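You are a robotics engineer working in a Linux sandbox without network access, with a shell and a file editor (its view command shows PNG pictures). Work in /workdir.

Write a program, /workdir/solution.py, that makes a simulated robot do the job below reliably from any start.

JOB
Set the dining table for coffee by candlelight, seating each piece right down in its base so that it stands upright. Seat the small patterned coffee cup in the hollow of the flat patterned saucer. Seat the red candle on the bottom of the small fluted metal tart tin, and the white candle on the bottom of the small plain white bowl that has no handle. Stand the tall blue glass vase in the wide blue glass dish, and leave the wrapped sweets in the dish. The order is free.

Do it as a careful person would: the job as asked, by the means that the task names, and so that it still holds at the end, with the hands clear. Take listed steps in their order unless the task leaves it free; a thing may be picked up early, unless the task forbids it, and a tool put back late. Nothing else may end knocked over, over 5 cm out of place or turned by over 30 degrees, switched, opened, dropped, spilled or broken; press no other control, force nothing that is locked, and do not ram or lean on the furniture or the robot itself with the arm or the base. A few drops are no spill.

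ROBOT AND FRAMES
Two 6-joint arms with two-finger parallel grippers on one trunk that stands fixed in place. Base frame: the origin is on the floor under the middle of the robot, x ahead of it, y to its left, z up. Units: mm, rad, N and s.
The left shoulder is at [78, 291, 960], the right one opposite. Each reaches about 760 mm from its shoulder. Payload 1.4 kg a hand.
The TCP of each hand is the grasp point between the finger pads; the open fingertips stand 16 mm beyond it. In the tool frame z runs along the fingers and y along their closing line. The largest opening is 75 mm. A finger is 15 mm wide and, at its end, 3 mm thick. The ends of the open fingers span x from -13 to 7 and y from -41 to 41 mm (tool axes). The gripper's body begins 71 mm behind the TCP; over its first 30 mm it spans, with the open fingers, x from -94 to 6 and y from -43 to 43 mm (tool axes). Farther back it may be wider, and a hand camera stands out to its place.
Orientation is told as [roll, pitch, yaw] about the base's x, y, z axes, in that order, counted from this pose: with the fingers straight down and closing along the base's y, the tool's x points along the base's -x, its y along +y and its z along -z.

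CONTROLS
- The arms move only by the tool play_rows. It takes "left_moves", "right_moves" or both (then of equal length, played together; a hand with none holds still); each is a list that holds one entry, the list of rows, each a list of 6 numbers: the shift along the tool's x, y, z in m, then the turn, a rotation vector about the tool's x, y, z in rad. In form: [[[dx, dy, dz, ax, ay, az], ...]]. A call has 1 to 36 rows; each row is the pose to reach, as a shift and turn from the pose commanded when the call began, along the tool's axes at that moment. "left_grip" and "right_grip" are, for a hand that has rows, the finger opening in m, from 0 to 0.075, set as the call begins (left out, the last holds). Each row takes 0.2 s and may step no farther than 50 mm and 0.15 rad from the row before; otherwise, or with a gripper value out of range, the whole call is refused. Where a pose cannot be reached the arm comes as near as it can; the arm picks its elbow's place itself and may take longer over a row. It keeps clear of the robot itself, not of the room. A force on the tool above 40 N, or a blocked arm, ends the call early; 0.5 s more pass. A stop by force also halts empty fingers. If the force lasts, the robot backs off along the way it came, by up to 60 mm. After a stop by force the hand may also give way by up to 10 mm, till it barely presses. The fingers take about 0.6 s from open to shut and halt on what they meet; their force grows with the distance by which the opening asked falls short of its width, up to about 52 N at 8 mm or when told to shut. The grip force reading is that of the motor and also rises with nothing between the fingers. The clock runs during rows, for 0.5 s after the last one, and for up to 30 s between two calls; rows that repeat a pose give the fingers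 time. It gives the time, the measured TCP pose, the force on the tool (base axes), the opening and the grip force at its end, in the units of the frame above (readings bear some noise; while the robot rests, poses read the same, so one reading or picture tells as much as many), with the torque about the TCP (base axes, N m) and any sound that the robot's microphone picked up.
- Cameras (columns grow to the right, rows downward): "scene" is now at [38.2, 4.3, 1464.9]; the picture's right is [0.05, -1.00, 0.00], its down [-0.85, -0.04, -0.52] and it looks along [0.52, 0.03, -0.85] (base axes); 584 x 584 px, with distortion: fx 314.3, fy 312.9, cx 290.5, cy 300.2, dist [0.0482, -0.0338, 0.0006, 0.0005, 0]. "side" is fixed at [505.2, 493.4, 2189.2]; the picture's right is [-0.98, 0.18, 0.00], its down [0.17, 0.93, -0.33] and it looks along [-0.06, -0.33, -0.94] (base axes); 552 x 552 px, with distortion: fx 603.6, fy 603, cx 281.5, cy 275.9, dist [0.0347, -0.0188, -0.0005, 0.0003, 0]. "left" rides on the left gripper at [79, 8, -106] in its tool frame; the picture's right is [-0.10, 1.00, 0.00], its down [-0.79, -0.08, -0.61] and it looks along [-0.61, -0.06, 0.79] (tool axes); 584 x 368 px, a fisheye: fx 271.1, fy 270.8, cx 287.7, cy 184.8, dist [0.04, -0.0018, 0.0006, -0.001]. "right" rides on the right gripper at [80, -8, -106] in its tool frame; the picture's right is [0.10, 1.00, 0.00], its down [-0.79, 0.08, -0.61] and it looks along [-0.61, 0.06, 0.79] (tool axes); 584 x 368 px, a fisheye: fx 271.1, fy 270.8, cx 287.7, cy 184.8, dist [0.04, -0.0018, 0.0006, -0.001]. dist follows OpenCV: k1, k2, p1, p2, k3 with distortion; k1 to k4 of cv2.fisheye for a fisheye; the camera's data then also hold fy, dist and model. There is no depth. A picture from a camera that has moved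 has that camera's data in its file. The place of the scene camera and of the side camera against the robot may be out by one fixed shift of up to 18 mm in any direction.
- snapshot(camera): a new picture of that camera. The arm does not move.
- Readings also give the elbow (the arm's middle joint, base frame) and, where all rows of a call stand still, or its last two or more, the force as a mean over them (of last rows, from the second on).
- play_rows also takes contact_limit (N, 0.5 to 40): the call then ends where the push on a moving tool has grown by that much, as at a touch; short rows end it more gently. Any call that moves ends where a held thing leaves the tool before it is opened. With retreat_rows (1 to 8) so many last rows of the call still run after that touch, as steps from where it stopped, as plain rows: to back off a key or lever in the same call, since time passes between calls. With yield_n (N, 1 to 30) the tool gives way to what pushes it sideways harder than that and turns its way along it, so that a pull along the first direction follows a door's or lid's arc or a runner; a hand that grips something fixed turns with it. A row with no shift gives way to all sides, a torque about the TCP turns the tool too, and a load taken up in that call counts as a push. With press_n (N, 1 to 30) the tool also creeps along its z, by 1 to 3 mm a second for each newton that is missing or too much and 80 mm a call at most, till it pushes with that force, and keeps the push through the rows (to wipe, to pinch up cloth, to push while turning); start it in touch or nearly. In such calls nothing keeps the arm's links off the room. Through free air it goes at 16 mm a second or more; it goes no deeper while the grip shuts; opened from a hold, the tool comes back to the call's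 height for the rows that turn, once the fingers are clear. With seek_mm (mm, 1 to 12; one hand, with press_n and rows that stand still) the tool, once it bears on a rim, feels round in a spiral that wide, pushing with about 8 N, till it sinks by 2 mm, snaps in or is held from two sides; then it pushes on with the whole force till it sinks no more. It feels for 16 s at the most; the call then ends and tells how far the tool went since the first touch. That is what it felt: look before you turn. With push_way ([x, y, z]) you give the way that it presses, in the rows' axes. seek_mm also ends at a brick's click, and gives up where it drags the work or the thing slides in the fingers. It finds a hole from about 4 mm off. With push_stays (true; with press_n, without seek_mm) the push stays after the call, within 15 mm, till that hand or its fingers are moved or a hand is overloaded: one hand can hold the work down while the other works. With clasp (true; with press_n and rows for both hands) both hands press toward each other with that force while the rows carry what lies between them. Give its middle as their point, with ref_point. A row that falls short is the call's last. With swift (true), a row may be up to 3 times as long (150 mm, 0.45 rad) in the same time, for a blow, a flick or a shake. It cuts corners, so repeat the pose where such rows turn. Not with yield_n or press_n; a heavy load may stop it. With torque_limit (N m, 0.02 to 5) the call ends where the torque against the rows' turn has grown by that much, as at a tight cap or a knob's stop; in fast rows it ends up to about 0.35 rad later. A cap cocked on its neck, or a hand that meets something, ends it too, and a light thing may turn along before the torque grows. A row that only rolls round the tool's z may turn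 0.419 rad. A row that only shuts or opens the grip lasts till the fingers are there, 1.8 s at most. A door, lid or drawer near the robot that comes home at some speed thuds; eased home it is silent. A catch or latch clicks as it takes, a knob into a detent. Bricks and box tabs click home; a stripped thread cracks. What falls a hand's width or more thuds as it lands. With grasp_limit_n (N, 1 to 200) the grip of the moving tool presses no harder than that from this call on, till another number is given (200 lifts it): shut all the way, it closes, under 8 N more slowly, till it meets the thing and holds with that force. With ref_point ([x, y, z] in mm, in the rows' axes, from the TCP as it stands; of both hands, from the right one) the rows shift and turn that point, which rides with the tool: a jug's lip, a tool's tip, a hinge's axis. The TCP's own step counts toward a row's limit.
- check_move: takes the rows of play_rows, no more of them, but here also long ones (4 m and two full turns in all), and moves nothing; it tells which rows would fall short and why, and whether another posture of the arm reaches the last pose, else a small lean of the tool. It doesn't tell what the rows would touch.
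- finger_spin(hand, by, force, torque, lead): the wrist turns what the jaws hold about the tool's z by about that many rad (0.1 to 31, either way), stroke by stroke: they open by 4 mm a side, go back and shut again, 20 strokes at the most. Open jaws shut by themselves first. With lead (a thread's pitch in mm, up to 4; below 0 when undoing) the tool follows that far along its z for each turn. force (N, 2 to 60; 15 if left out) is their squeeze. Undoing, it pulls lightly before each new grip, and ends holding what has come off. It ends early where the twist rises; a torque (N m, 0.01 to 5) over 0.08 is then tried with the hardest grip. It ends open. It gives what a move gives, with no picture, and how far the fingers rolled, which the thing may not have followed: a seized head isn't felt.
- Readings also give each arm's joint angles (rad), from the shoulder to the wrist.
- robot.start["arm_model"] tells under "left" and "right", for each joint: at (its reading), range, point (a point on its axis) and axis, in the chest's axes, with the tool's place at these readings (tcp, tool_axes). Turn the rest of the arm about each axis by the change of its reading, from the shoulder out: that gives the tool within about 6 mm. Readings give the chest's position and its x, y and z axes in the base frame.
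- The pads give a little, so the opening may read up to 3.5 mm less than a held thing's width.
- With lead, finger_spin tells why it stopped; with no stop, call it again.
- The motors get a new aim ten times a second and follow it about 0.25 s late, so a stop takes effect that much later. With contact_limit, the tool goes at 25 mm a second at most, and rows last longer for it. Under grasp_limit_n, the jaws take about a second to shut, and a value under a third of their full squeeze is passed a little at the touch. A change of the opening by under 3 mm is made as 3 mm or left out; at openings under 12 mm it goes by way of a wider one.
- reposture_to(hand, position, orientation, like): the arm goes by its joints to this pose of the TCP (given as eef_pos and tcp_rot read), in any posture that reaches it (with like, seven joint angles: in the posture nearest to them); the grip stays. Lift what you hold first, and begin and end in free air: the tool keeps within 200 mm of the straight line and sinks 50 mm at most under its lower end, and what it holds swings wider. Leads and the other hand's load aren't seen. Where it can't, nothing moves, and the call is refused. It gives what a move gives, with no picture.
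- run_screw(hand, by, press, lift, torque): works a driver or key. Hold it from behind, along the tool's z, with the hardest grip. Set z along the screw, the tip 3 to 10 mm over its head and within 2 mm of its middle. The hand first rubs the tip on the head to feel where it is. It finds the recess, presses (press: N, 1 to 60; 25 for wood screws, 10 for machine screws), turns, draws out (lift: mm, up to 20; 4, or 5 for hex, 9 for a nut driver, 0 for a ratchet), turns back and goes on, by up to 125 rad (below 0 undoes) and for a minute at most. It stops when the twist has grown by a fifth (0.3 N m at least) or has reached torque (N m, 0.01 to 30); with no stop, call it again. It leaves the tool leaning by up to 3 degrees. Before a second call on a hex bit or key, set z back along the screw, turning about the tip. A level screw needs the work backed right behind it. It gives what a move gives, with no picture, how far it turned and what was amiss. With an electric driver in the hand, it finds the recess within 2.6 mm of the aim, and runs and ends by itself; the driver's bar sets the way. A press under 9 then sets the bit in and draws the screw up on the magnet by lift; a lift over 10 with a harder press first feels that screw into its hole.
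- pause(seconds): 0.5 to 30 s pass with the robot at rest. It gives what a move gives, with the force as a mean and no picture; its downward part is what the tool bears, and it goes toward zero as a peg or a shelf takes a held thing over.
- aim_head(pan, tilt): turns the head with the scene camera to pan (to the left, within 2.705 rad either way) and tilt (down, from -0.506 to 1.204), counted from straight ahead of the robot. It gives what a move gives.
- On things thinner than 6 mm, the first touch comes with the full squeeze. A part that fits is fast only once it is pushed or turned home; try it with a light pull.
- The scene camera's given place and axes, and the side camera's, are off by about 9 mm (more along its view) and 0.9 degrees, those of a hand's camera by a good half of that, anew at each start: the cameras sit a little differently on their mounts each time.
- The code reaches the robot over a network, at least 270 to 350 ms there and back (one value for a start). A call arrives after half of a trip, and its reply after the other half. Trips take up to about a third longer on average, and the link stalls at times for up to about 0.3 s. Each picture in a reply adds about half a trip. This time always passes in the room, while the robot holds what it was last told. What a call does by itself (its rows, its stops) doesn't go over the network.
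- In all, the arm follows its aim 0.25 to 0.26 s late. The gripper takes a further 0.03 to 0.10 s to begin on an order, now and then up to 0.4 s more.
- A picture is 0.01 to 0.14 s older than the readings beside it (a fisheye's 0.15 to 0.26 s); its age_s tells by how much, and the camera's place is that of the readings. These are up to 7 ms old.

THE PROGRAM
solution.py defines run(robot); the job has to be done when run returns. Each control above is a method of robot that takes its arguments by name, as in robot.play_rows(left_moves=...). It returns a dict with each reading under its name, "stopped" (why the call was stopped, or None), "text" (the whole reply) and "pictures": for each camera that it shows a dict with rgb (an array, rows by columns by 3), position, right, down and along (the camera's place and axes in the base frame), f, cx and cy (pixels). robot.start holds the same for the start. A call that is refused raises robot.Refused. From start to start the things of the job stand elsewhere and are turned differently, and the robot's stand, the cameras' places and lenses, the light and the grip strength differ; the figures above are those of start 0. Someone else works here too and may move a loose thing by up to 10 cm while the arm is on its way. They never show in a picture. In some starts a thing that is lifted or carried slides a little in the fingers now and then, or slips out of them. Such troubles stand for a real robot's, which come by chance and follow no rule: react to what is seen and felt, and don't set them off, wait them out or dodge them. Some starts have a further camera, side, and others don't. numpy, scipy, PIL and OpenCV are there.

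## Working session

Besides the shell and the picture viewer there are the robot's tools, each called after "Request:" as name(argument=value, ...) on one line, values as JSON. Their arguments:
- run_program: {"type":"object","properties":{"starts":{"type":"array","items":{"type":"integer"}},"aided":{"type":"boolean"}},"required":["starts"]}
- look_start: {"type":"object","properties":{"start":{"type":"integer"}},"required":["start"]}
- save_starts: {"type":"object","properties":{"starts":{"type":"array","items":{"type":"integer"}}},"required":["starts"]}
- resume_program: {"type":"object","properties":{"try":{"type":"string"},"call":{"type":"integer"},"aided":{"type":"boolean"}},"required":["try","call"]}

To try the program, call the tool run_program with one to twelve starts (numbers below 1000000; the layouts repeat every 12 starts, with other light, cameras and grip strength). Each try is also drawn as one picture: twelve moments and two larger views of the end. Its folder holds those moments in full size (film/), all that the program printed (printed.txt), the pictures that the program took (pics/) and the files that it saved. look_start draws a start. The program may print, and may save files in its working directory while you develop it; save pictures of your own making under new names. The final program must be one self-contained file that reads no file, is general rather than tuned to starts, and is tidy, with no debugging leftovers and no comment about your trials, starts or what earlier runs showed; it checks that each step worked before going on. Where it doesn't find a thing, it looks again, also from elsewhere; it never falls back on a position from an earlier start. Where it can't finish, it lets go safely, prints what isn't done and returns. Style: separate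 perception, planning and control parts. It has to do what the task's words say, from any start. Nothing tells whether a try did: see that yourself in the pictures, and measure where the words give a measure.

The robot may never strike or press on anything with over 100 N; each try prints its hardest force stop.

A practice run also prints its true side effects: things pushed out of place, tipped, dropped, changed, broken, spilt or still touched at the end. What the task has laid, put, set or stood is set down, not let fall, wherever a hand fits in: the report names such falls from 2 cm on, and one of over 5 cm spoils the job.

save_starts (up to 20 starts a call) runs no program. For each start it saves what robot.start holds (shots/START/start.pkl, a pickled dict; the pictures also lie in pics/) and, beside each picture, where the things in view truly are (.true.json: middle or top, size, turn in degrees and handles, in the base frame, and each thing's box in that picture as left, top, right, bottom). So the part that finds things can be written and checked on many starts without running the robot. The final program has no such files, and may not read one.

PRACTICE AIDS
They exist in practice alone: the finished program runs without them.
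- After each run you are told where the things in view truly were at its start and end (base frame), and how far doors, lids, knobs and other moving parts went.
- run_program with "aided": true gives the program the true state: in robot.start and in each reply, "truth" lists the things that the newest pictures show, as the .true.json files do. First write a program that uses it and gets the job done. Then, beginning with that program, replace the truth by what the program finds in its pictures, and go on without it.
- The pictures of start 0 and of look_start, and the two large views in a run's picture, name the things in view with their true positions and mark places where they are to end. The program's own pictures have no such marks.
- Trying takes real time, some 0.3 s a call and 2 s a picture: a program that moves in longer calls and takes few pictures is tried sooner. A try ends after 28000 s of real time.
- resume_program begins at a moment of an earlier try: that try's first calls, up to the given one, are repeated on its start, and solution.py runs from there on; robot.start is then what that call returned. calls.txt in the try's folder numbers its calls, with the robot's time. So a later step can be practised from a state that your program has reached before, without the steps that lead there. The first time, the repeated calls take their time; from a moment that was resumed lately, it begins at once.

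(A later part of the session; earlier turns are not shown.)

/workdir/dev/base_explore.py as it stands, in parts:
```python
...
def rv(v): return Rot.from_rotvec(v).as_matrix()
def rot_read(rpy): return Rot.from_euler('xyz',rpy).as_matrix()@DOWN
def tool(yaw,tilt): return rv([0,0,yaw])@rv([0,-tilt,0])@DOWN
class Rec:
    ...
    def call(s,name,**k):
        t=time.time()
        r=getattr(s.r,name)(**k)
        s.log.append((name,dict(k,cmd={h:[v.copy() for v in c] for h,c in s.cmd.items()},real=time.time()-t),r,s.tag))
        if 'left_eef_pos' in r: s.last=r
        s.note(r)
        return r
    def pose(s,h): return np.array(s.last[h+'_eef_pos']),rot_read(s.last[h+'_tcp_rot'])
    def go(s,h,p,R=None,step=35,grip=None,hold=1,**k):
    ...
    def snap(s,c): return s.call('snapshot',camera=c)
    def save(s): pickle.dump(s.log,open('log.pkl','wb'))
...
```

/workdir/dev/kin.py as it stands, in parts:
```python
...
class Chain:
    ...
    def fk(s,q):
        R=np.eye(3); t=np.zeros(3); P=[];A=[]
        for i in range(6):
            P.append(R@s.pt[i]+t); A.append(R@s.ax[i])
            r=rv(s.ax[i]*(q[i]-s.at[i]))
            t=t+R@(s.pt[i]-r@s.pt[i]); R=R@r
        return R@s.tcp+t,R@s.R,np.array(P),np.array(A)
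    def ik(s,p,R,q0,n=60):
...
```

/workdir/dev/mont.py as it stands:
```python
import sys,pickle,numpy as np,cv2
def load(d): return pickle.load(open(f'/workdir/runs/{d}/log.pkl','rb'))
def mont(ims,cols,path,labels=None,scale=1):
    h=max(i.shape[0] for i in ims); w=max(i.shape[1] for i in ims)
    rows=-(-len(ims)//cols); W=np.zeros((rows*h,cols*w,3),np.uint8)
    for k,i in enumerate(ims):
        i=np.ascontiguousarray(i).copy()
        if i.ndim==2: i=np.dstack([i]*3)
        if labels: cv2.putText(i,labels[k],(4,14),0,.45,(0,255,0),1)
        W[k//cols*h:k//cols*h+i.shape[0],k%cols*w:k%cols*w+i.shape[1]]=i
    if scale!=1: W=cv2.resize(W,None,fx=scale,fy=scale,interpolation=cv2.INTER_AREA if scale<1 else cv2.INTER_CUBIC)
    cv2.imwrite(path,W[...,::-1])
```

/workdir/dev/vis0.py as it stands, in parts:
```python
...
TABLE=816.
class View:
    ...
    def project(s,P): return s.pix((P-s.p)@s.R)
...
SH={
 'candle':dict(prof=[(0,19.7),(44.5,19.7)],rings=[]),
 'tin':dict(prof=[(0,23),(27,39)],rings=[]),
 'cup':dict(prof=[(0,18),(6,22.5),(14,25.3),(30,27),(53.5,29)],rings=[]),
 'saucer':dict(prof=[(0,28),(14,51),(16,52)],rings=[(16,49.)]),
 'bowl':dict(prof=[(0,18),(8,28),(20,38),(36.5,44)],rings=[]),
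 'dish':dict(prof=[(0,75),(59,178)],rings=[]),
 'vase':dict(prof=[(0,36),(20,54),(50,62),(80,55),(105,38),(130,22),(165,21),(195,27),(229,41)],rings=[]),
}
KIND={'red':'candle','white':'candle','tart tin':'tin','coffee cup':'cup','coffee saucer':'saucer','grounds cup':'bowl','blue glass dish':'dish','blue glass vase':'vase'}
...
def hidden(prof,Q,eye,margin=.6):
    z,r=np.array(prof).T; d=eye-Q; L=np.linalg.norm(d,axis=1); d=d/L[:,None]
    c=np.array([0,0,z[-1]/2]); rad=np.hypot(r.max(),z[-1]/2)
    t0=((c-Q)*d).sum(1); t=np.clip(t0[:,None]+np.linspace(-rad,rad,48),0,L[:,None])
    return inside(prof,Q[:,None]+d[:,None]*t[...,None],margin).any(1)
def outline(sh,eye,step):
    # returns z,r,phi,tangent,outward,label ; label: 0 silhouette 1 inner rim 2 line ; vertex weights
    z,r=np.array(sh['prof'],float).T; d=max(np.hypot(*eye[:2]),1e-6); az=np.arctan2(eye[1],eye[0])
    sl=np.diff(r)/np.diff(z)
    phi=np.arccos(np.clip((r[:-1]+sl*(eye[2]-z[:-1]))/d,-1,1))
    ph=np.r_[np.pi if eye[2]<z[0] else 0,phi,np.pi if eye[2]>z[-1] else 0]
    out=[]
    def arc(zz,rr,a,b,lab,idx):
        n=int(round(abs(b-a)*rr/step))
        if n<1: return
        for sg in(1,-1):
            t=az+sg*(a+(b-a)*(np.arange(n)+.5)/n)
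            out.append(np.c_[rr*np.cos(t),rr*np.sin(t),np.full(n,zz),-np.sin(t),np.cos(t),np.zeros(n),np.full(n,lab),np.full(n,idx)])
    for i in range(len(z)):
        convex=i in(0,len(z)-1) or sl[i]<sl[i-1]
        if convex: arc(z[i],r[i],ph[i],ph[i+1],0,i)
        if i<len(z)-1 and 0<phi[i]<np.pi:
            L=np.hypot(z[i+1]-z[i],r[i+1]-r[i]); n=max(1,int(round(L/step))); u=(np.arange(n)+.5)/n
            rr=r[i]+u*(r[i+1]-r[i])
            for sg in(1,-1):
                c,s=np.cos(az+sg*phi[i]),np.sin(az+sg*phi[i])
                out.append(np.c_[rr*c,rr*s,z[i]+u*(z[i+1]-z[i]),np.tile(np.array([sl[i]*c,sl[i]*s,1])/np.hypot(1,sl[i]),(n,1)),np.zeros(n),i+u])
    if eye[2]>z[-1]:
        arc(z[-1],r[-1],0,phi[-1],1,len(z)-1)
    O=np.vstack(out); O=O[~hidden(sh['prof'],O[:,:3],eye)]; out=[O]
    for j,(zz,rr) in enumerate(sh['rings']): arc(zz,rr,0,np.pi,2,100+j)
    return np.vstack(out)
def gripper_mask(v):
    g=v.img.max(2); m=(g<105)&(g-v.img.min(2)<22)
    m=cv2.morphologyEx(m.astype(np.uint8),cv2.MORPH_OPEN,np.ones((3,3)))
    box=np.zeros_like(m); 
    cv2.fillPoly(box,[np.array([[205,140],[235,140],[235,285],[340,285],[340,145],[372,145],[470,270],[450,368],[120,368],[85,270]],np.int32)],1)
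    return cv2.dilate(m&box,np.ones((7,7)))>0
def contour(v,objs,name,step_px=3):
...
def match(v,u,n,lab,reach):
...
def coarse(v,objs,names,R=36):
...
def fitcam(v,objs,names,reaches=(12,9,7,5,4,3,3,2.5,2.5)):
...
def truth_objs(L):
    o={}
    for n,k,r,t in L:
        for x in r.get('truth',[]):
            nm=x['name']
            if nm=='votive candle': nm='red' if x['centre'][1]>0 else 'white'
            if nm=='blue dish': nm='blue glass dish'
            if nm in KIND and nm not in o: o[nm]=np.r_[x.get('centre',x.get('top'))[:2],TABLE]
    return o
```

View /workdir/view/m.png

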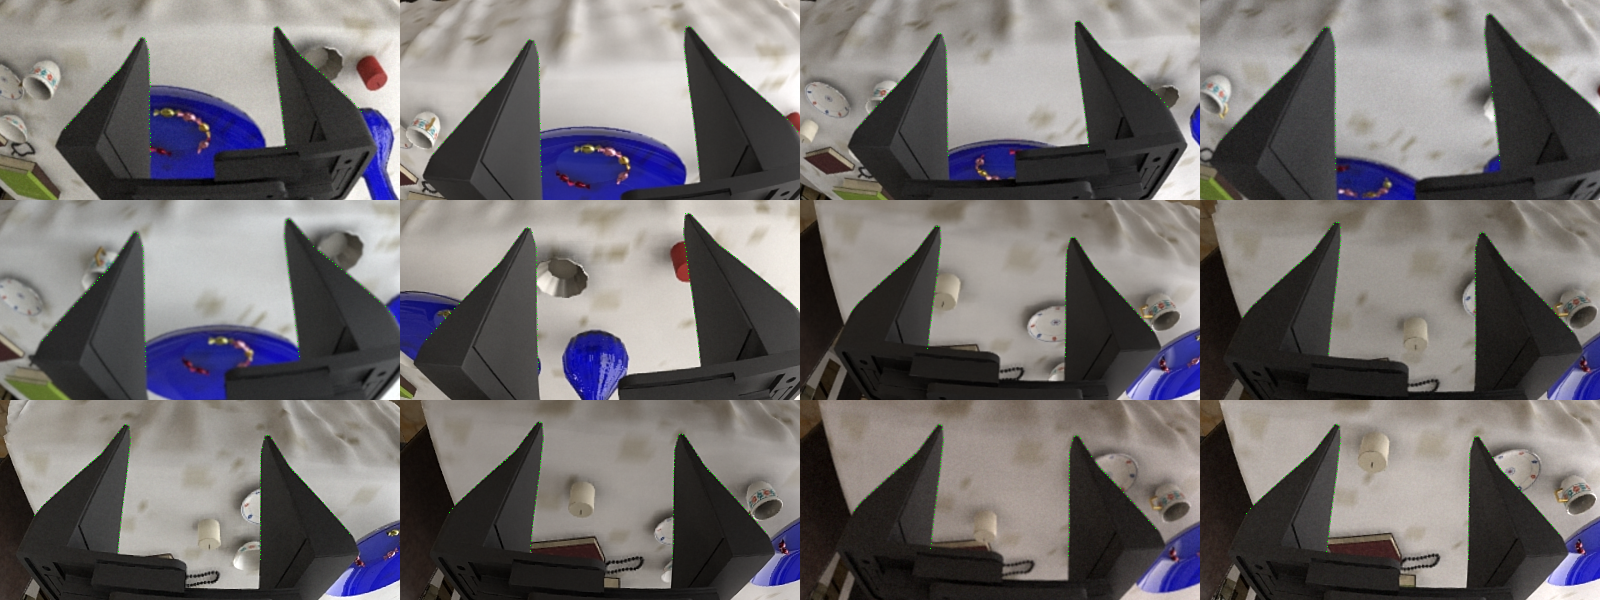

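```bash
cd /workdir/dev; python3 - <<'E'
s=open('vis0.py').read()
s=s.replace("""o[nm]=np.r_[x.get('centre',x.get('top'))[:2],TABLE]""","""
                o[nm]=np.r_[x.get('centre',x.get('top'))[:2],TABLE]
                if nm=='coffee cup': a=np.radians(x['yaw']); o[nm][:2]-=10*np.array([np.cos(a),np.sin(a)])""")
s=s.replace("arc(z[-1],r[-1],0,phi[-1],1,len(z)-1)","arc(*sh['lip'],0,phi[-1],1,99)")
s=s.replace("O=np.vstack(out); O=O[~hidden(sh['prof'],O[:,:3],eye)]","O=np.vstack(out); O=O[(O[:,6]==1)|~hidden(sh['prof'],O[:,:3],eye)]")
s=s.replace("KIND={","for _s in SH.values(): _s['lip']=_s['prof'][-1]\nKIND={")
s=s.replace("'vase':dict(prof=[(0,36),(20,54),(50,62),(80,55),(105,38),(130,22),(165,21),(195,27),(229,41)]","'vase':dict(prof=[(0,36),(18,53),(45,62),(70,58),(100,40),(128,21),(160,20),(195,26),(215,33),(229,40)]")
open('vis0.py','w').write(s)
E
cat > ba.py <<'E'
from vis0 import *
import sys
from scipy.optimize import least_squares
np.set_printoptions(precision=1,suppress=True,linewidth=200)
runs=sys.argv[1:]; items=[]; OB={}
for d in runs:
    L=load(d); objs=truth_objs(L); OB[d]=objs; seen={}
    for n,k,r,t in L:
        if n=='snapshot':
            c=k['camera']
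            if c not in('left','right') or ':' not in t: continue
            v=View(r['pictures'][c]); v.mask=gripper_mask(v); names=list(objs)
            if (c in seen): v.p=v.p0+seen[c][0]; v.R=v.R0@seen[c][1]
            coarse(v,objs,names,36 if c not in seen else 10); fitcam(v,objs,names); seen[c]=(v.p-v.p0,v.R0.T@v.R)
            items.append((d,c,t,v,last))
        elif 'left_eef_pos' in r: last={a:b for a,b in r.items() if a not in('pictures','truth','text')}
idx={};n=0
for k,s in SH.items():
    s['V']=np.array(list(s['prof'])+[s['lip']]+list(s['rings']),float); s['V0']=s['V'].copy(); idx[k]=n; n+=s['V'].size
oi={}
for d in runs:
    for nm in OB[d]: oi[d,nm]=n; n+=2
O0={k:OB[k[0]][k[1]].copy() for k in oi}
n0=n; N=n+6*len(items)
for reach in (5,4,4,3,3,3,2.5,2.5,2.5,2.5):
    H=np.zeros((N,N)); g=np.zeros(N); res={k:[] for k in SH}; info=[]
    for k,s in SH.items():
        pr=np.tile([1/1.**2,1/4.**2],(len(s['V']),1)); pr[0,0]=1e4; sl=slice(idx[k],idx[k]+s['V'].size)
        H[sl,sl]+=np.diag(pr.ravel()); g[sl]-=(pr*(s['V']-s['V0'])).ravel()
    for k,i in oi.items():
        H[i:i+2,i:i+2]+=np.eye(2)/.3**2; g[i:i+2]-=(OB[k[0]][k[1]]-O0[k])[:2]/.3**2
    for j,(d,c,t,v,last) in enumerate(items):
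        sl=slice(n0+6*j,n0+6*j+6); H[sl,sl]+=np.diag([1/30**2]*3+[1/.2**2]*3); Hj=np.zeros((6,6))
        for nm,o in OB[d].items():
            P,u,nr,J,O=contour(v,OB[d],nm); s=SH[KIND[nm]]
            if len(P)<10: continue
            off,st=match(v,u,nr,O[:,6],reach); a=np.einsum('ni,nij->nj',nr,J)
            rad=np.c_[O[:,:2],np.zeros(len(O))]; rad/=np.linalg.norm(rad,axis=1)[:,None]
            W=np.zeros((len(P),len(s['V']))); npf=len(s['prof'])
            ii=np.where(O[:,7]>=99,O[:,7]-99+npf,O[:,7]); i0=ii.astype(int); fr=ii-i0; kk=np.arange(len(P))
            W[kk,i0]+=1-fr; W[kk,np.minimum(i0+1,len(s['V'])-1)]+=fr
            A=np.c_[(W[:,:,None]*np.c_[a[:,2],(a*rad).sum(1)][:,None]).reshape(len(P),-1),a[:,:2],-a,-np.cross(P-v.p,a)]
            col=np.r_[idx[KIND[nm]]+np.arange(s['V'].size),oi[d,nm]+np.arange(2),n0+6*j+np.arange(6)]
            w=np.minimum(st/25,1)**2/(1+(off/(reach/3))**2)*.3
            if nm=='blue glass vase': w*=.3
            h=A.T@(A*w[:,None]); H[np.ix_(col,col)]+=h; g[col]+=A.T@(w*off); res[KIND[nm]].append(off[st>10]); Hj+=h[-6:,-6:]
        info.append(Hj)
    x=np.linalg.solve(H,g)
    for k,s in SH.items():
        s['V']+=x[idx[k]:idx[k]+s['V'].size].reshape(-1,2); m=len(s['prof']); s['prof']=s['V'][:m]; s['lip']=s['V'][m]; s['rings']=s['V'][m+1:]
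    for k,i in oi.items(): OB[k[0]][k[1]][:2]+=x[i:i+2]
    for j,it in enumerate(items): v=it[3]; v.p=v.p+x[n0+6*j:n0+6*j+3]; v.R=rv(x[n0+6*j+3:n0+6*j+6])@v.R
print({k:round(float(np.mean(np.abs(np.concatenate(r)))),2) for k,r in res.items()})
for k,s in SH.items(): print(k,s['V'].round(1).tolist())
print({k:(OB[k[0]][k[1]]-O0[k])[:2].round(1).tolist() for k in oi})
pickle.dump([(d,c,t,v.p,v.R,v.p0,v.R0,last,h) for (d,c,t,v,last),h in zip(items,info)],open('cams.pkl','wb'))
E
time python3 ba.py 002_start0 002_start4
cat > jm.py <<'E'
from vis0 import *
from scipy.optimize import least_squares
np.set_printoptions(precision=1,suppress=True,linewidth=200)
C=pickle.load(open('cams.pkl','rb')); M=pickle.load(open('mounts.pkl','rb'))
for d in sorted({c[0] for c in C}):
  st=load(d)[0][2]; s=int(d.split('start')[1])
  for h in('left','right'):
    ch=Chain(st['arm_model'][h],np.array([0,0,960.])); D=[c for c in C if c[0]==d and c[1]==h]; m=M[s,h]
    def res(x,raw=False):
        out=[]
        for _,_,t,p,R,p0,R0,last,H in D:
            q=np.array(last[h+'_joint angles'])[ch.k]; pa,Ra,P,A=ch.fk(q)
            lever=np.array([np.cross((P[4]+pa)/2-P[i],[0,0,-1])@A[i] for i in(1,2,3)])/400
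            dq=x[:6]+np.r_[0,x[6:9]*lever,0,0]
            pb,Rb,_,_=ch.fk(q+dq)
            pt=np.array(last[h+'_eef_pos']);Rt=rot_read(last[h+'_tcp_rot'])
            cp=Rt.T@(p0-pt)+m[:3]+x[12:15]; cR=rv(m[3:]+x[15:18])@Rt.T@R0
            Rn=Rb@Ra.T@Rt; pn=pt+pb-pa+x[9:12]
            e=np.r_[pn+Rn@cp-p,Rot.from_matrix(Rn@cR@R.T).as_rotvec()]
            cov=np.linalg.inv(H+np.eye(6)*1e-6)+np.diag([.7**2]*3+[.003**2]*3)
            out.append(np.r_[e[:3],np.degrees(e[3:]),np.sqrt(np.diag(cov))[:3]] if raw else np.linalg.solve(np.linalg.cholesky(cov),e))
        if raw: return np.array(out)
        return np.r_[np.concatenate(out),x/np.r_[[.04]*6,[.02]*3,[3]*3,[1]*3,[.005]*3]]
    r=least_squares(res,np.zeros(18),loss='soft_l1',x_scale=np.r_[[.04]*6,[.02]*3,[3]*3,[1]*3,[.005]*3])
    x=r.x; print(d,h,'off',np.degrees(x[:6]),'sag',np.degrees(x[6:9]),'base',x[9:12],'mount',x[12:15],np.degrees(x[15:]))
    E=res(x,True); print(' rms',np.sqrt((E**2).mean(0)).round(2).tolist())
    if s==4: print(E)
E
python3 jm.py
```

```text
{'candle': 0.37, 'tin': 0.6, 'cup': 0.57, 'saucer': 0.31, 'bowl': 0.31, 'dish': 0.28, 'vase': 0.51}
candle [[0.0, 19.6], [43.7, 19.8], [44.8, 18.9]]
tin [[-0.0, 24.5], [25.9, 39.0], [26.5, 39.4]]
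cup [[0.0, 17.8], [6.0, 21.5], [14.1, 25.8], [30.0, 27.2], [54.3, 27.4], [54.8, 26.6]]
saucer [[0.0, 27.5], [13.6, 51.7], [12.4, 51.5], [14.0, 51.8], [14.4, 48.7]]
bowl [[-0.0, 19.1], [9.2, 30.1], [19.6, 37.5], [35.7, 43.3], [35.6, 43.2]]
dish [[-0.0, 79.1], [55.8, 177.4], [57.6, 176.5]]
vase [[0.0, 34.4], [18.1, 54.4], [45.4, 62.6], [70.4, 59.9], [100.0, 43.3], [128.2, 22.0], [160.1, 20.2], [195.1, 23.3], [215.0, 31.2], [228.8, 39.1], [229.1, 39.9]]
{('002_start0', 'white'): [0.2, 0.1], ('002_start0', 'grounds cup'): [-0.0, -0.1], ('002_start0', 'coffee cup'): [-0.1, 0.1], ('002_start0', 'coffee saucer'): [-0.1, 0.2], ('002_start0', 'red'): [0.1, 0.2], ('002_start0', 'tart tin'): [-0.1, -0.4], ('002_start0', 'blue glass vase'): [-0.0, 0.1], ('002_start0', 'blue glass dish'): [0.0, -0.2], ('002_start4', 'white'): [0.2, 0.0], ('002_start4', 'grounds cup'): [-0.0, -0.2], ('002_start4', 'coffee cup'): [-0.0, -0.2], ('002_start4', 'coffee saucer'): [-0.2, 0.2], ('002_start4', 'red'): [0.0, 0.3], ('002_start4', 'tart tin'): [0.0, -0.3], ('002_start4', 'blue glass vase'): [-0.0, 0.3], ('002_start4', 'blue glass dish'): [0.0, -0.2]}
002_start0 left off [-0.5 -1.1  0.1 -0.6 -1.1  1.6] sag [0.6 0.1 1.3] base [-2.2  1.7 -0.1] mount [ 0.2 -0.3 -0.1] [-0.  -0.1  0. ]
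 rms [1.54, 0.7, 4.66, 0.28, 0.78, 0.24, 1.15, 1.39, 1.15]
002_start0 right off [-0.6 -0.9  0.5 -1.4 -1.7 -0.4] sag [0.4 0.5 0.3] base [-2.6 -0.1  0.9] mount [-0.1  0.3 -0.1] [-0. -0. -0.]
 rms [0.28, 0.96, 0.51, 0.13, 0.08, 0.14, 0.94, 0.92, 0.95]
002_start4 left off [-0.3 -1.2 -0.1 -0.9 -0.6 -1.7] sag [0.6 0.3 0.7] base [-4.7 -0.7 -1.4] mount [-0.3  0.1 -0.9] [ 0.  -0.1  0. ]
 rms [0.59, 1.09, 1.15, 0.3, 0.22, 0.14, 1.16, 1.41, 1.25]
[[-0.4 -0.5  0.5  0.   0.1  0.   0.9  1.   1. ]
 [-0.3 -0.5  0.3 -0.1  0.  -0.   0.8  0.9  0.9]
 [-0.4 -0.3  0.3  0.  -0.1  0.1  0.8  0.8  0.9]
 [-0.4  0.6 -0.3  0.1  0.   0.2  1.1  1.4  1. ]
 [ 0.2  0.3 -0.6  0.1 -0.  -0.1  1.   1.3  1.2]
 [-0.3 -1.1 -0.8  0.5 -0.3 -0.   1.   1.1  0.9]
 [ 0.6  0.3 -0.6  0.2  0.  -0.2  1.   1.3  1.2]
 [ 0.9  1.   1.2 -0.1  0.3 -0.2  1.4  1.9  1.6]
 [-0.8  0.5 -3.4  0.4 -0.6 -0.3  1.9  2.2  2.2]
 [ 0.  -0.2  0.  -0.4  0.1 -0.1  0.9  1.2  1. ]
 [ 0.1  1.7  0.  -0.4  0.1 -0.   1.1  1.5  1.3]
 [ 1.3  2.8  0.9 -0.4  0.2  0.1  1.6  1.6  1.2]]
002_start4 right off [-0.8 -0.   0.4 -2.9 -2.6 -2.7] sag [-0.3  0.   0.3] base [-11.9  -0.1   0.9] mount [-0.1 -0.2 -0.3] [-0. -0.  0.]
 rms [5.03, 4.73, 4.17, 0.85, 1.41, 1.95, 4.36, 3.91, 3.85]
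[[ -0.3   0.    0.4   0.7  -0.1   0.2   0.9   1.    1.1]
 [ -0.1   0.2   1.1   0.8  -0.1  -0.    0.8   0.8   1. ]
 [  0.2  -0.1   2.3   0.8  -0.1  -0.1   0.8   0.8   1.1]
 [ -0.1  -0.9  -0.6   0.2   0.2   0.1   0.9   0.9   0.9]
 [ -0.1  -0.5  -0.2   0.2   0.1  -0.1   0.8   0.8   0.8]
 [  0.2  -0.6   0.6   0.2   0.    0.    0.7   0.7   0.8]
 [  0.2  -0.3  -1.1  -0.1   0.3  -0.1   1.2   1.2   1.1]
 [  0.2   0.3  -0.4  -0.    0.3  -0.1   1.1   1.    1. ]
 [  0.6   0.4   0.1  -0.    0.3  -0.    0.9   0.9   0.8]
 [  9.9 -15.7 -10.   -1.5   3.8   6.7   1.8   2.    1.6]
 [-14.4  -3.5 -10.   -2.1  -3.    0.6  14.7  13.1  12.9]
 [ -0.1   2.6   0.5   0.   -0.1  -0.3   0.8   1.    0.8]]
real	0m30.692s
user	0m30.299s
sys	0m0.515s
```

```bash
cd /workdir; cat dev/base_explore.py > solution.py; cat >> solution.py <<'E'
def run(robot):
    s=Rec(robot)
    try: main(s)
    finally: s.save()
def main(s):
    s.tag='park'
    for h,sg in(('left',1),('right',-1)):
        p,R=s.pose(h)
        if p[2]<1000: s.go(h,[p[0]-50,p[1],1020])
        r=s.go(h,[240,sg*480,1030],tool(sg*.7,.2))
    r=s.call('aim_head',pan=0.,tilt=.9)
    s.snap('scene')
    h='right'
    s.tag='show'
    s.go(h,[380,-250,1100],tool(.2,.9))
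    s.go(h,[350,0,1200],tool(1.1,1.5)); s.snap('scene')
    s.go(h,[350,0,1200],tool(1.1,1.5)@rv([0,0,1.1])); s.snap('scene')
    s.go(h,[350,0,1200],tool(1.1,1.5)@rv([0,0,-1.1])); s.snap('scene')
    s.go(h,[350,0,1200],tool(1.1,1.5))
    s.go(h,[450,-250,1000],tool(.1,.6))
    for c,tl in (([640,-280,930],.75),([480,-300,920],.26)):
        c=np.array(c,float)
        s.tag='to'
        s.go(h,c+[0,0,50],tool(0.03,tl))
        for dz in (25,10,5,0):
            s.tag='down'; s.go(h,c+[0,0,dz],step=10)
        for ax in range(3):
            for d in (1,2,3,5,7,6,5,3,1,-1,-3,0):
                s.tag='ax%d'%ax
                s.go(h,c+np.eye(3)[ax]*d,hold=0)
        s.tag='wait'; s.call('pause',seconds=3)
E
```

```text
(no output)
```

Request:
run_program(starts=[3], aided=true)

```text
start 3: the program ran to its end; ended at 125 s after 97 calls; force stops 0; side effects: none; picture: runs/003_start3/film.png
truly, at the start (base frame, mm): votive candle middle [501.0, -536.0, 839.0], turned 66.0 degrees; grounds cup top [641.0, -306.0, 825.0], turned -15.0 degrees; coffee cup middle [485.0, -276.0, 843.0], turned 4.0 degrees; coffee saucer top [423.0, -403.0, 822.0], turned -85.0 degrees; votive candle middle [486.0, 419.0, 839.0], turned 127.0 degrees; tart tin top [495.0, 218.0, 820.0], turned 58.0 degrees; blue glass vase middle [691.0, 270.0, 931.0], turned 61.0 degrees; blue dish top [772.0, -60.0, 822.0], turned -180.0 degrees; coffee saucer middle [423.0, -403.0, 825.0], turned -85.0 degrees; tart tin middle [495.0, 218.0, 830.0], turned 58.0 degrees
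truly, at the end (base frame, mm): votive candle middle [501.0, -536.0, 839.0], turned 66.0 degrees; grounds cup top [641.0, -306.0, 825.0], turned -15.0 degrees; coffee cup middle [485.0, -276.0, 843.0], turned 4.0 degrees; coffee saucer top [423.0, -403.0, 822.0], turned -85.0 degrees; votive candle middle [486.0, 419.0, 839.0], turned 127.0 degrees; tart tin top [495.0, 218.0, 820.0], turned 58.0 degrees; blue glass vase middle [691.0, 270.0, 931.0], turned 61.0 degrees; blue dish top [772.0, -60.0, 822.0], turned -180.0 degrees; coffee saucer middle [423.0, -403.0, 825.0], turned -85.0 degrees; grounds cup middle [641.0, -306.0, 835.0], turned -15.0 degrees; wrapped sweet middle [710.0, -90.0, 829.0], turned -65.0 degrees; wrapped sweet middle [738.0, -120.0, 829.0], turned -30.0 degrees; prayer beads middle [752.0, -510.0, 821.0], turned -70.0 degrees; blue glass dish middle [772.0, -60.0, 846.0], turned -180.0 degrees; book middle [700.0, -625.0, 826.0], turned -164.0 degrees; tart tin middle [495.0, 218.0, 830.0], turned 58.0 degrees
 F [0.1, 0.0, -1.6] w 75.1 0.1 None []
ax1 right t100.6 cmd [ 480. -295.  920.] err [-0.7 -2.4 -2.2] [-0.1  0.5 -0. ] F [0.1, -0.4, 0.1] w 75.1 0.0 None []
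ax1 right t101.6 cmd [ 480. -293.  920.] err [-0.9 -2.1 -2.2] [-0.   0.5  0. ] F [1.0, -1.2, -0.8] w 75.1 0.2 None []
ax1 right t102.6 cmd [ 480. -294.  920.] err [-0.9 -1.1 -2.1] [-0.   0.5  0. ] F [1.0, -0.6, 0.0] w 75.1 0.1 None []
ax1 right t103.7 cmd [ 480. -295.  920.] err [-1.  -0.8 -2.3] [-0.   0.5 -0.1] F [0.8, 1.0, 0.4] w 75.1 0.2 None []
ax1 right t104.7 cmd [ 480. -297.  920.] err [-0.8  0.2 -2.1] [-0.   0.5 -0.2] F [0.6, 0.2, -0.1] w 75.1 0.1 None []
ax1 right t105.7 cmd [ 480. -299.  920.] err [-0.9  1.8 -2.2] [-0.   0.5 -0.1] F [-0.4, 1.1, 0.3] w 75.1 0.1 None []
ax1 right t106.7 cmd [ 480. -301.  920.] err [-0.7  1.6 -2.2] [-0.1  0.5 -0.1] F [0.0, 0.2, -1.1] w 75.1 0.1 None []
ax1 right t107.7 cmd [ 480. -303.  920.] err [-0.9  1.8 -2.1] [-0.2  0.5 -0.2] F [0.6, 0.4, -0.1] w 75.1 0.0 None []
ax1 right t108.7 cmd [ 480. -300.  920.] err [-0.8 -0.7 -2. ] [-0.2  0.5 -0.2] F [0.5, -0.4, -0.8] w 75.1 0.0 None []
ax2 right t109.8 cmd [ 480. -300.  921.] err [-0.8 -0.3 -3.1] [-0.2  0.5 -0.1] F [-0.7, -0.3, -1.5] w 75.1 0.2 None []
ax2 right t110.8 cmd [ 480. -300.  922.] err [-1.2 -0.2 -4.1] [-0.1  0.6 -0.1] F [-1.4, 0.4, -2.3] w 75.1 0.0 None []
ax2 right t111.8 cmd [ 480. -300.  923.] err [-1.6 -0.1 -4.9] [-0.1  0.7 -0. ] F [-0.7, -0.2, -1.6] w 75.1 0.1 None []
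ax2 right t112.8 cmd [ 480. -300.  925.] err [-0.9  0.1 -4.6] [-0.1  0.6 -0. ] F [-1.7, 0.9, -1.4] w 75.1 0.2 None []
ax2 right t113.8 cmd [ 480. -300.  927.] err [-1.3 -0.1 -5.6] [-0.1  0.7 -0. ] F [-1.7, 0.3, -2.5] w 75.1 0.1 None []
ax2 right t114.8 cmd [ 480. -300.  926.] err [-1.2 -0.1 -4.7] [-0.1  0.7 -0. ] F [-1.7, 0.3, -2.1] w 75.1 0.0 None []
ax2 right t115.8 cmd [ 480. -300.  925.] err [-1.2 -0.1 -3.6] [-0.1  0.6 -0. ] F [0.0, 0.2, -1.2] w 75.1 0.1 None []
ax2 right t116.8 cmd [ 480. -300.  923.] err [-0.5  0.2 -1.7] [-0.1  0.5 -0. ] F [-0.1, 0.3, 1.0] w 75.1 0.1 None []
ax2 right t117.8 cmd [ 480. -300.  921.] err [-0.3 -0.6 -0.9] [-0.1  0.3 -0.1] F [5.1, 1.1, 1.9] w 75.1 0.1 None []
ax2 right t118.9 cmd [ 480. -300.  919.] err [-0.1 -0.7 -0.3] [-0.1  0.3 -0.1] F [1.0, 0.9, 0.5] w 75.1 0.1 None []
ax2 right t119.9 cmd [ 480. -300.  917.] err [0.  0.1 1.1] [-0.2  0.2 -0.1] F [2.4, 0.4, 2.0] w 75.1 0.1 None []
ax2 right t120.9 cmd [ 480. -300.  920.] err [-0.3 -0.2 -1.7] [-0.1  0.3 -0.1] F [-0.1, 0.2, -0.2] w 75.1 0.1 None []
```

```bash
cd /workdir/dev; python3 - <<'E'
from vis0 import *
np.set_printoptions(precision=1,suppress=True,linewidth=200)
L=load('003_start3'); ch=Chain(L[0][2]['arm_model']['right'],np.array([0,0,960.]))
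ims=[]; i=0
for n,k,r,t in L[1:]:
    if n=='snapshot' and t=='show':
        v=View(r['pictures']['scene']); p=np.array(last['right_eef_pos']);R=rot_read(last['right_tcp_rot'])
        c=np.round(v.project(p+R@[20,0,-110])).astype(int)
        im=(255*(v.rgb/255.)**.6).astype(np.uint8); S=110
        im=cv2.resize(im[c[1]-S:c[1]+S,c[0]-S:c[0]+S],None,fx=2.6,fy=2.6,interpolation=cv2.INTER_CUBIC)
        def dot(q,col): cv2.circle(im,tuple(np.round((v.project(p+R@np.array(q,float))-c+S+.5)*2.6).astype(int)),2,col,-1)
        for x in range(-100,141,20):
            for z in range(-200,21,20): dot([x,0,z],(255,255,0) if x and z else (0,255,255))
        for q in([7,37,16],[7,-37,16],[80,-8,-106]): dot(q,(255,0,0))
        ims.append(im)
    elif 'left_eef_pos' in r:
        last=r
        if t in('down','to','ax0','ax1','ax2','wait') and i<42:
            i+=1
            q0=np.array(r['right_joint angles'])[ch.k]
            qc,_=ch.ik(*k['cmd']['right'],q0); qm,_=ch.ik(np.array(r['right_eef_pos']),rot_read(r['right_tcp_rot']),q0)
            if t=='to': ref=None
            if i==1: ref=ch.ik(np.array([640,-280,930.]),tool(.03,.75),q0)[0]; q00=ref
            print(t,(qc-q00)*1000,(qm-qc)*1000,np.array(r['right_eef_pos'])-k['cmd']['right'][0],r['right_contact_force'])
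mont(ims,3,'../view/m.png')
E
```

```text
to [  -0.     5.8 -208.4  202.6   -0.     0. ] [  6.5 -10.4  11.9  -9.4   4.1   1. ] [-0.5  3.1  2.5] [-12.5, -0.5, -4.6]
down [ -0.   -3.9 -92.6  96.5  -0.    0. ] [ 6.5 -5.2 -4.5  5.8  6.4  2.5] [-0.4  2.8  3.9] [1.2, 0.1, 1.4]
down [ -0.   -3.  -34.6  37.6  -0.    0. ] [  6.5  -4.7 -12.1  12.8   6.4   2.5] [-0.1  2.8  5.6] [5.7, 1.1, 2.5]
down [ -0.   -1.9 -16.7  18.6  -0.    0. ] [  6.5  -5.7 -13.1  13.8   6.4   2.5] [0.  2.8 6.4] [1.1, 0.7, 2.1]
down [-0.  0. -0.  0. -0.  0.] [ 6.5 -9.7 -6.5  7.3  5.5  2.5] [0.1 3.  7. ] [0.6, 0.6, 1.4]
ax0 [-0.1  4.6 -7.9  3.3 -0.1 -0. ] [  4.  -10.4  -1.7   6.2   3.7   0.7] [-0.7  1.7  5.7] [-8.8, 0.4, 0.0]
ax0 [ -0.2   9.4 -15.9   6.5  -0.1  -0.1] [  4.3 -15.2   5.6   3.7   3.9   0.9] [-1.7  1.8  5.9] [-3.9, -0.5, 0.4]
ax0 [ -0.2  14.3 -24.4  10.   -0.2  -0.2] [  5.3 -12.9  11.5  -0.6   4.6   1.7] [-2.2  2.3  2.9] [-11.0, -0.5, -1.8]
ax0 [ -0.4  24.1 -41.2  17.   -0.3  -0.2] [  5.1 -12.9  14.5  -7.5   5.5   1.5] [-1.4  2.1  2.7] [-7.1, 0.5, -1.8]
ax0 [ -0.5  34.  -58.3  24.2  -0.4  -0.3] [  4.6 -13.1  15.3 -11.2   5.9   1.8] [-0.8  1.8  3. ] [-6.7, 0.3, -1.7]
ax0 [ -0.4  29.  -49.8  20.7  -0.3  -0.3] [  5.  -10.2   9.8 -10.5   6.1   2.1] [0.2 2.  3.4] [-1.8, 0.1, 0.3]
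ax0 [ -0.3  24.2 -41.5  17.3  -0.3  -0.2] [ 4.1 -5.8  2.8 -7.9  5.5  1.4] [1.1 1.6 3.3] [1.1, 1.2, 0.2]
ax0 [ -0.2  14.4 -24.7  10.3  -0.1  -0.2] [ 3.7  5.  -1.2  1.3  4.1  1.3] [-0.2  1.5 -2.5] [5.5, 0.4, 1.1]
ax0 [-0.1  4.6 -7.9  3.3 -0.  -0.1] [ 3.8 14.  -3.5  4.5  5.8  2.2] [-0.7  1.3 -7.1] [7.1, 1.3, 0.0]
ax0 [ 0.1 -4.9  8.4 -3.4  0.1  0. ] [ 3.  15.5 -5.   6.5  5.2  1.6] [-0.8  0.9 -7.6] [10.8, 0.6, 0.2]
ax0 [  0.2 -14.2  24.1  -9.9   0.1   0.2] [ 3.8 16.1 -7.7  9.6  6.1  1.4] [-0.8  1.2 -7.3] [7.4, 0.9, 0.7]
ax0 [ 0.  -0.2  0.2 -0.1  0.  -0. ] [3.5 4.4 8.7 0.9 5.6 2. ] [-2.4  1.1 -5.9] [-3.4, 0.5, -1.7]
ax1 [ 2.   0.1 -0.2  0.1  1.4  1.4] [2.4 4.2 5.3 2.5 5.9 1.1] [-1.9  0.4 -4.7] [-2.3, -0.3, -1.5]
ax1 [ 4.   0.3 -0.5  0.2  2.7  2.9] [ 0.7  2.2  9.1 -1.2  3.4 -1.6] [-1.9 -0.3 -4.5] [-2.6, -0.1, -2.0]
ax1 [ 6.   0.4 -0.8  0.4  4.1  4.4] [ 1.   2.6  7.9 -0.5  2.2 -2.9] [-1.8  0.  -4.4] [-3.7, -0.9, -0.8]
ax1 [10.   0.9 -1.5  0.7  6.8  7.3] [-1.4  2.4  8.6 -1.   0.6 -4.6] [-1.8 -1.2 -4.5] [-1.8, -0.6, -0.9]
ax1 [14.   1.3 -2.3  1.   9.5 10.3] [-4.2  2.5  7.3  0.2 -4.  -7.5] [-1.7 -2.2 -4.2] [1.0, -0.6, -1.3]
ax1 [12.   1.1 -1.9  0.9  8.1  8.8] [-2.   2.8  7.2 -0.  -2.5 -5.8] [-1.7 -1.1 -4.3] [-2.8, -0.7, -1.2]
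ax1 [10.   0.9 -1.6  0.7  6.8  7.3] [-0.3  3.4  5.8  0.8 -1.3 -4.5] [-1.6 -0.2 -4.2] [-3.4, -0.8, -1.3]
ax1 [ 6.   0.5 -0.9  0.4  4.1  4.4] [ 0.7  3.4  5.   1.6  0.  -3.1] [-1.6  0.2 -4. ] [-3.6, -0.6, -1.7]
ax1 [ 2.   0.1 -0.2  0.1  1.4  1.4] [ 2.8  3.6  5.   1.4  2.8 -0.1] [-1.6  1.1 -4.1] [-2.8, 0.2, -1.4]
ax1 [-2.  -0.3  0.5 -0.2 -1.3 -1.5] [6.3 3.3 4.5 0.2 6.5 4. ] [-1.3  2.7 -3.6] [2.9, -0.5, 0.1]
ax1 [-6.  -0.6  1.  -0.4 -4.  -4.4] [5.9 5.1 2.  2.9 9.3 3.7] [-1.3  2.  -4. ] [-3.7, 0.8, -0.7]
ax1 [ 0.  -0.1  0.1 -0.   0.  -0. ] [1.2 3.7 3.7 1.6 5.1 0.2] [-1.3 -0.2 -3.7] [0.5, -0.1, -0.9]
ax2 [ 0.  -0.4 -3.2  3.7  0.  -0. ] [1.2 5.2 2.  1.8 5.1 0.2] [-1.  -0.2 -3.9] [-3.2, -0.2, -1.7]
ax2 [ 0.  -0.9 -6.5  7.4  0.  -0. ] [ 1.2  5.5  4.3 -0.7  5.1  0.2] [-1.  -0.2 -4.6] [-3.2, -0.2, -1.1]
ax2 [ 0.  -1.2 -9.9 11.1  0.  -0. ] [ 0.5  5.   6.9 -4.9  4.7 -0.3] [-0.7 -0.5 -4.8] [-4.3, -0.5, -2.8]
ax2 [  0.   -1.9 -16.6  18.5   0.   -0. ] [ 0.5  6.3  9.  -8.3  4.6 -0.3] [-0.5 -0.5 -5.9] [-3.9, -0.4, -1.5]
ax2 [  0.   -2.4 -23.8  26.2   0.   -0. ] [ 0.3  6.9  5.7 -5.5  4.5 -0.5] [-0.3 -0.6 -5.3] [-7.2, 0.1, -3.6]
ax2 [  0.   -2.  -20.4  22.4   0.   -0. ] [ 1.1  6.6  2.2 -1.8  5.   0.1] [-0.3 -0.2 -4.3] [-1.5, -0.8, -1.2]
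ax2 [  0.   -1.7 -17.   18.7   0.   -0. ] [ 1.9  6.4 -1.4  2.   5.6  0.7] [-0.3  0.2 -3.3] [-1.0, 0.0, -0.6]
ax2 [  0.   -1.  -10.2  11.3   0.   -0. ] [ 2.6  6.2 -9.5 10.2  4.7 -0.3] [-0.2  0.7 -1.2] [1.1, 0.4, 0.7]
ax2 [ 0.  -0.4 -3.4  3.8  0.  -0. ] [  1.1   4.4 -12.4   9.    3.7  -1.4] [0.8 0.  1.1] [4.0, 0.4, 2.0]
ax2 [ 0.   0.4  3.3 -3.6  0.   0. ] [  1.5   2.8 -11.3   7.5   4.   -1.1] [0.9 0.2 1.8] [3.7, 0.0, 1.7]
ax2 [  0.    1.2   9.8 -11.    0.   -0. ] [ 1.3  2.6 -7.9 10.2  5.2  0.3] [-0.4 -0.1  0.2] [3.5, -0.2, 0.8]
ax2 [ 0.  -0.   0.1 -0.   0.  -0. ] [ 2.9  3.2  3.9 -2.1  3.5 -1.5] [-0.6  1.  -3. ] [1.3, -0.3, 1.6]
wait [ 0. -0.  0. -0.  0. -0.] [ 1.2  3.3  2.  -0.4  3.8 -1.3] [-0.5  0.  -2.6] [1.5, -0.2, -0.7]
```

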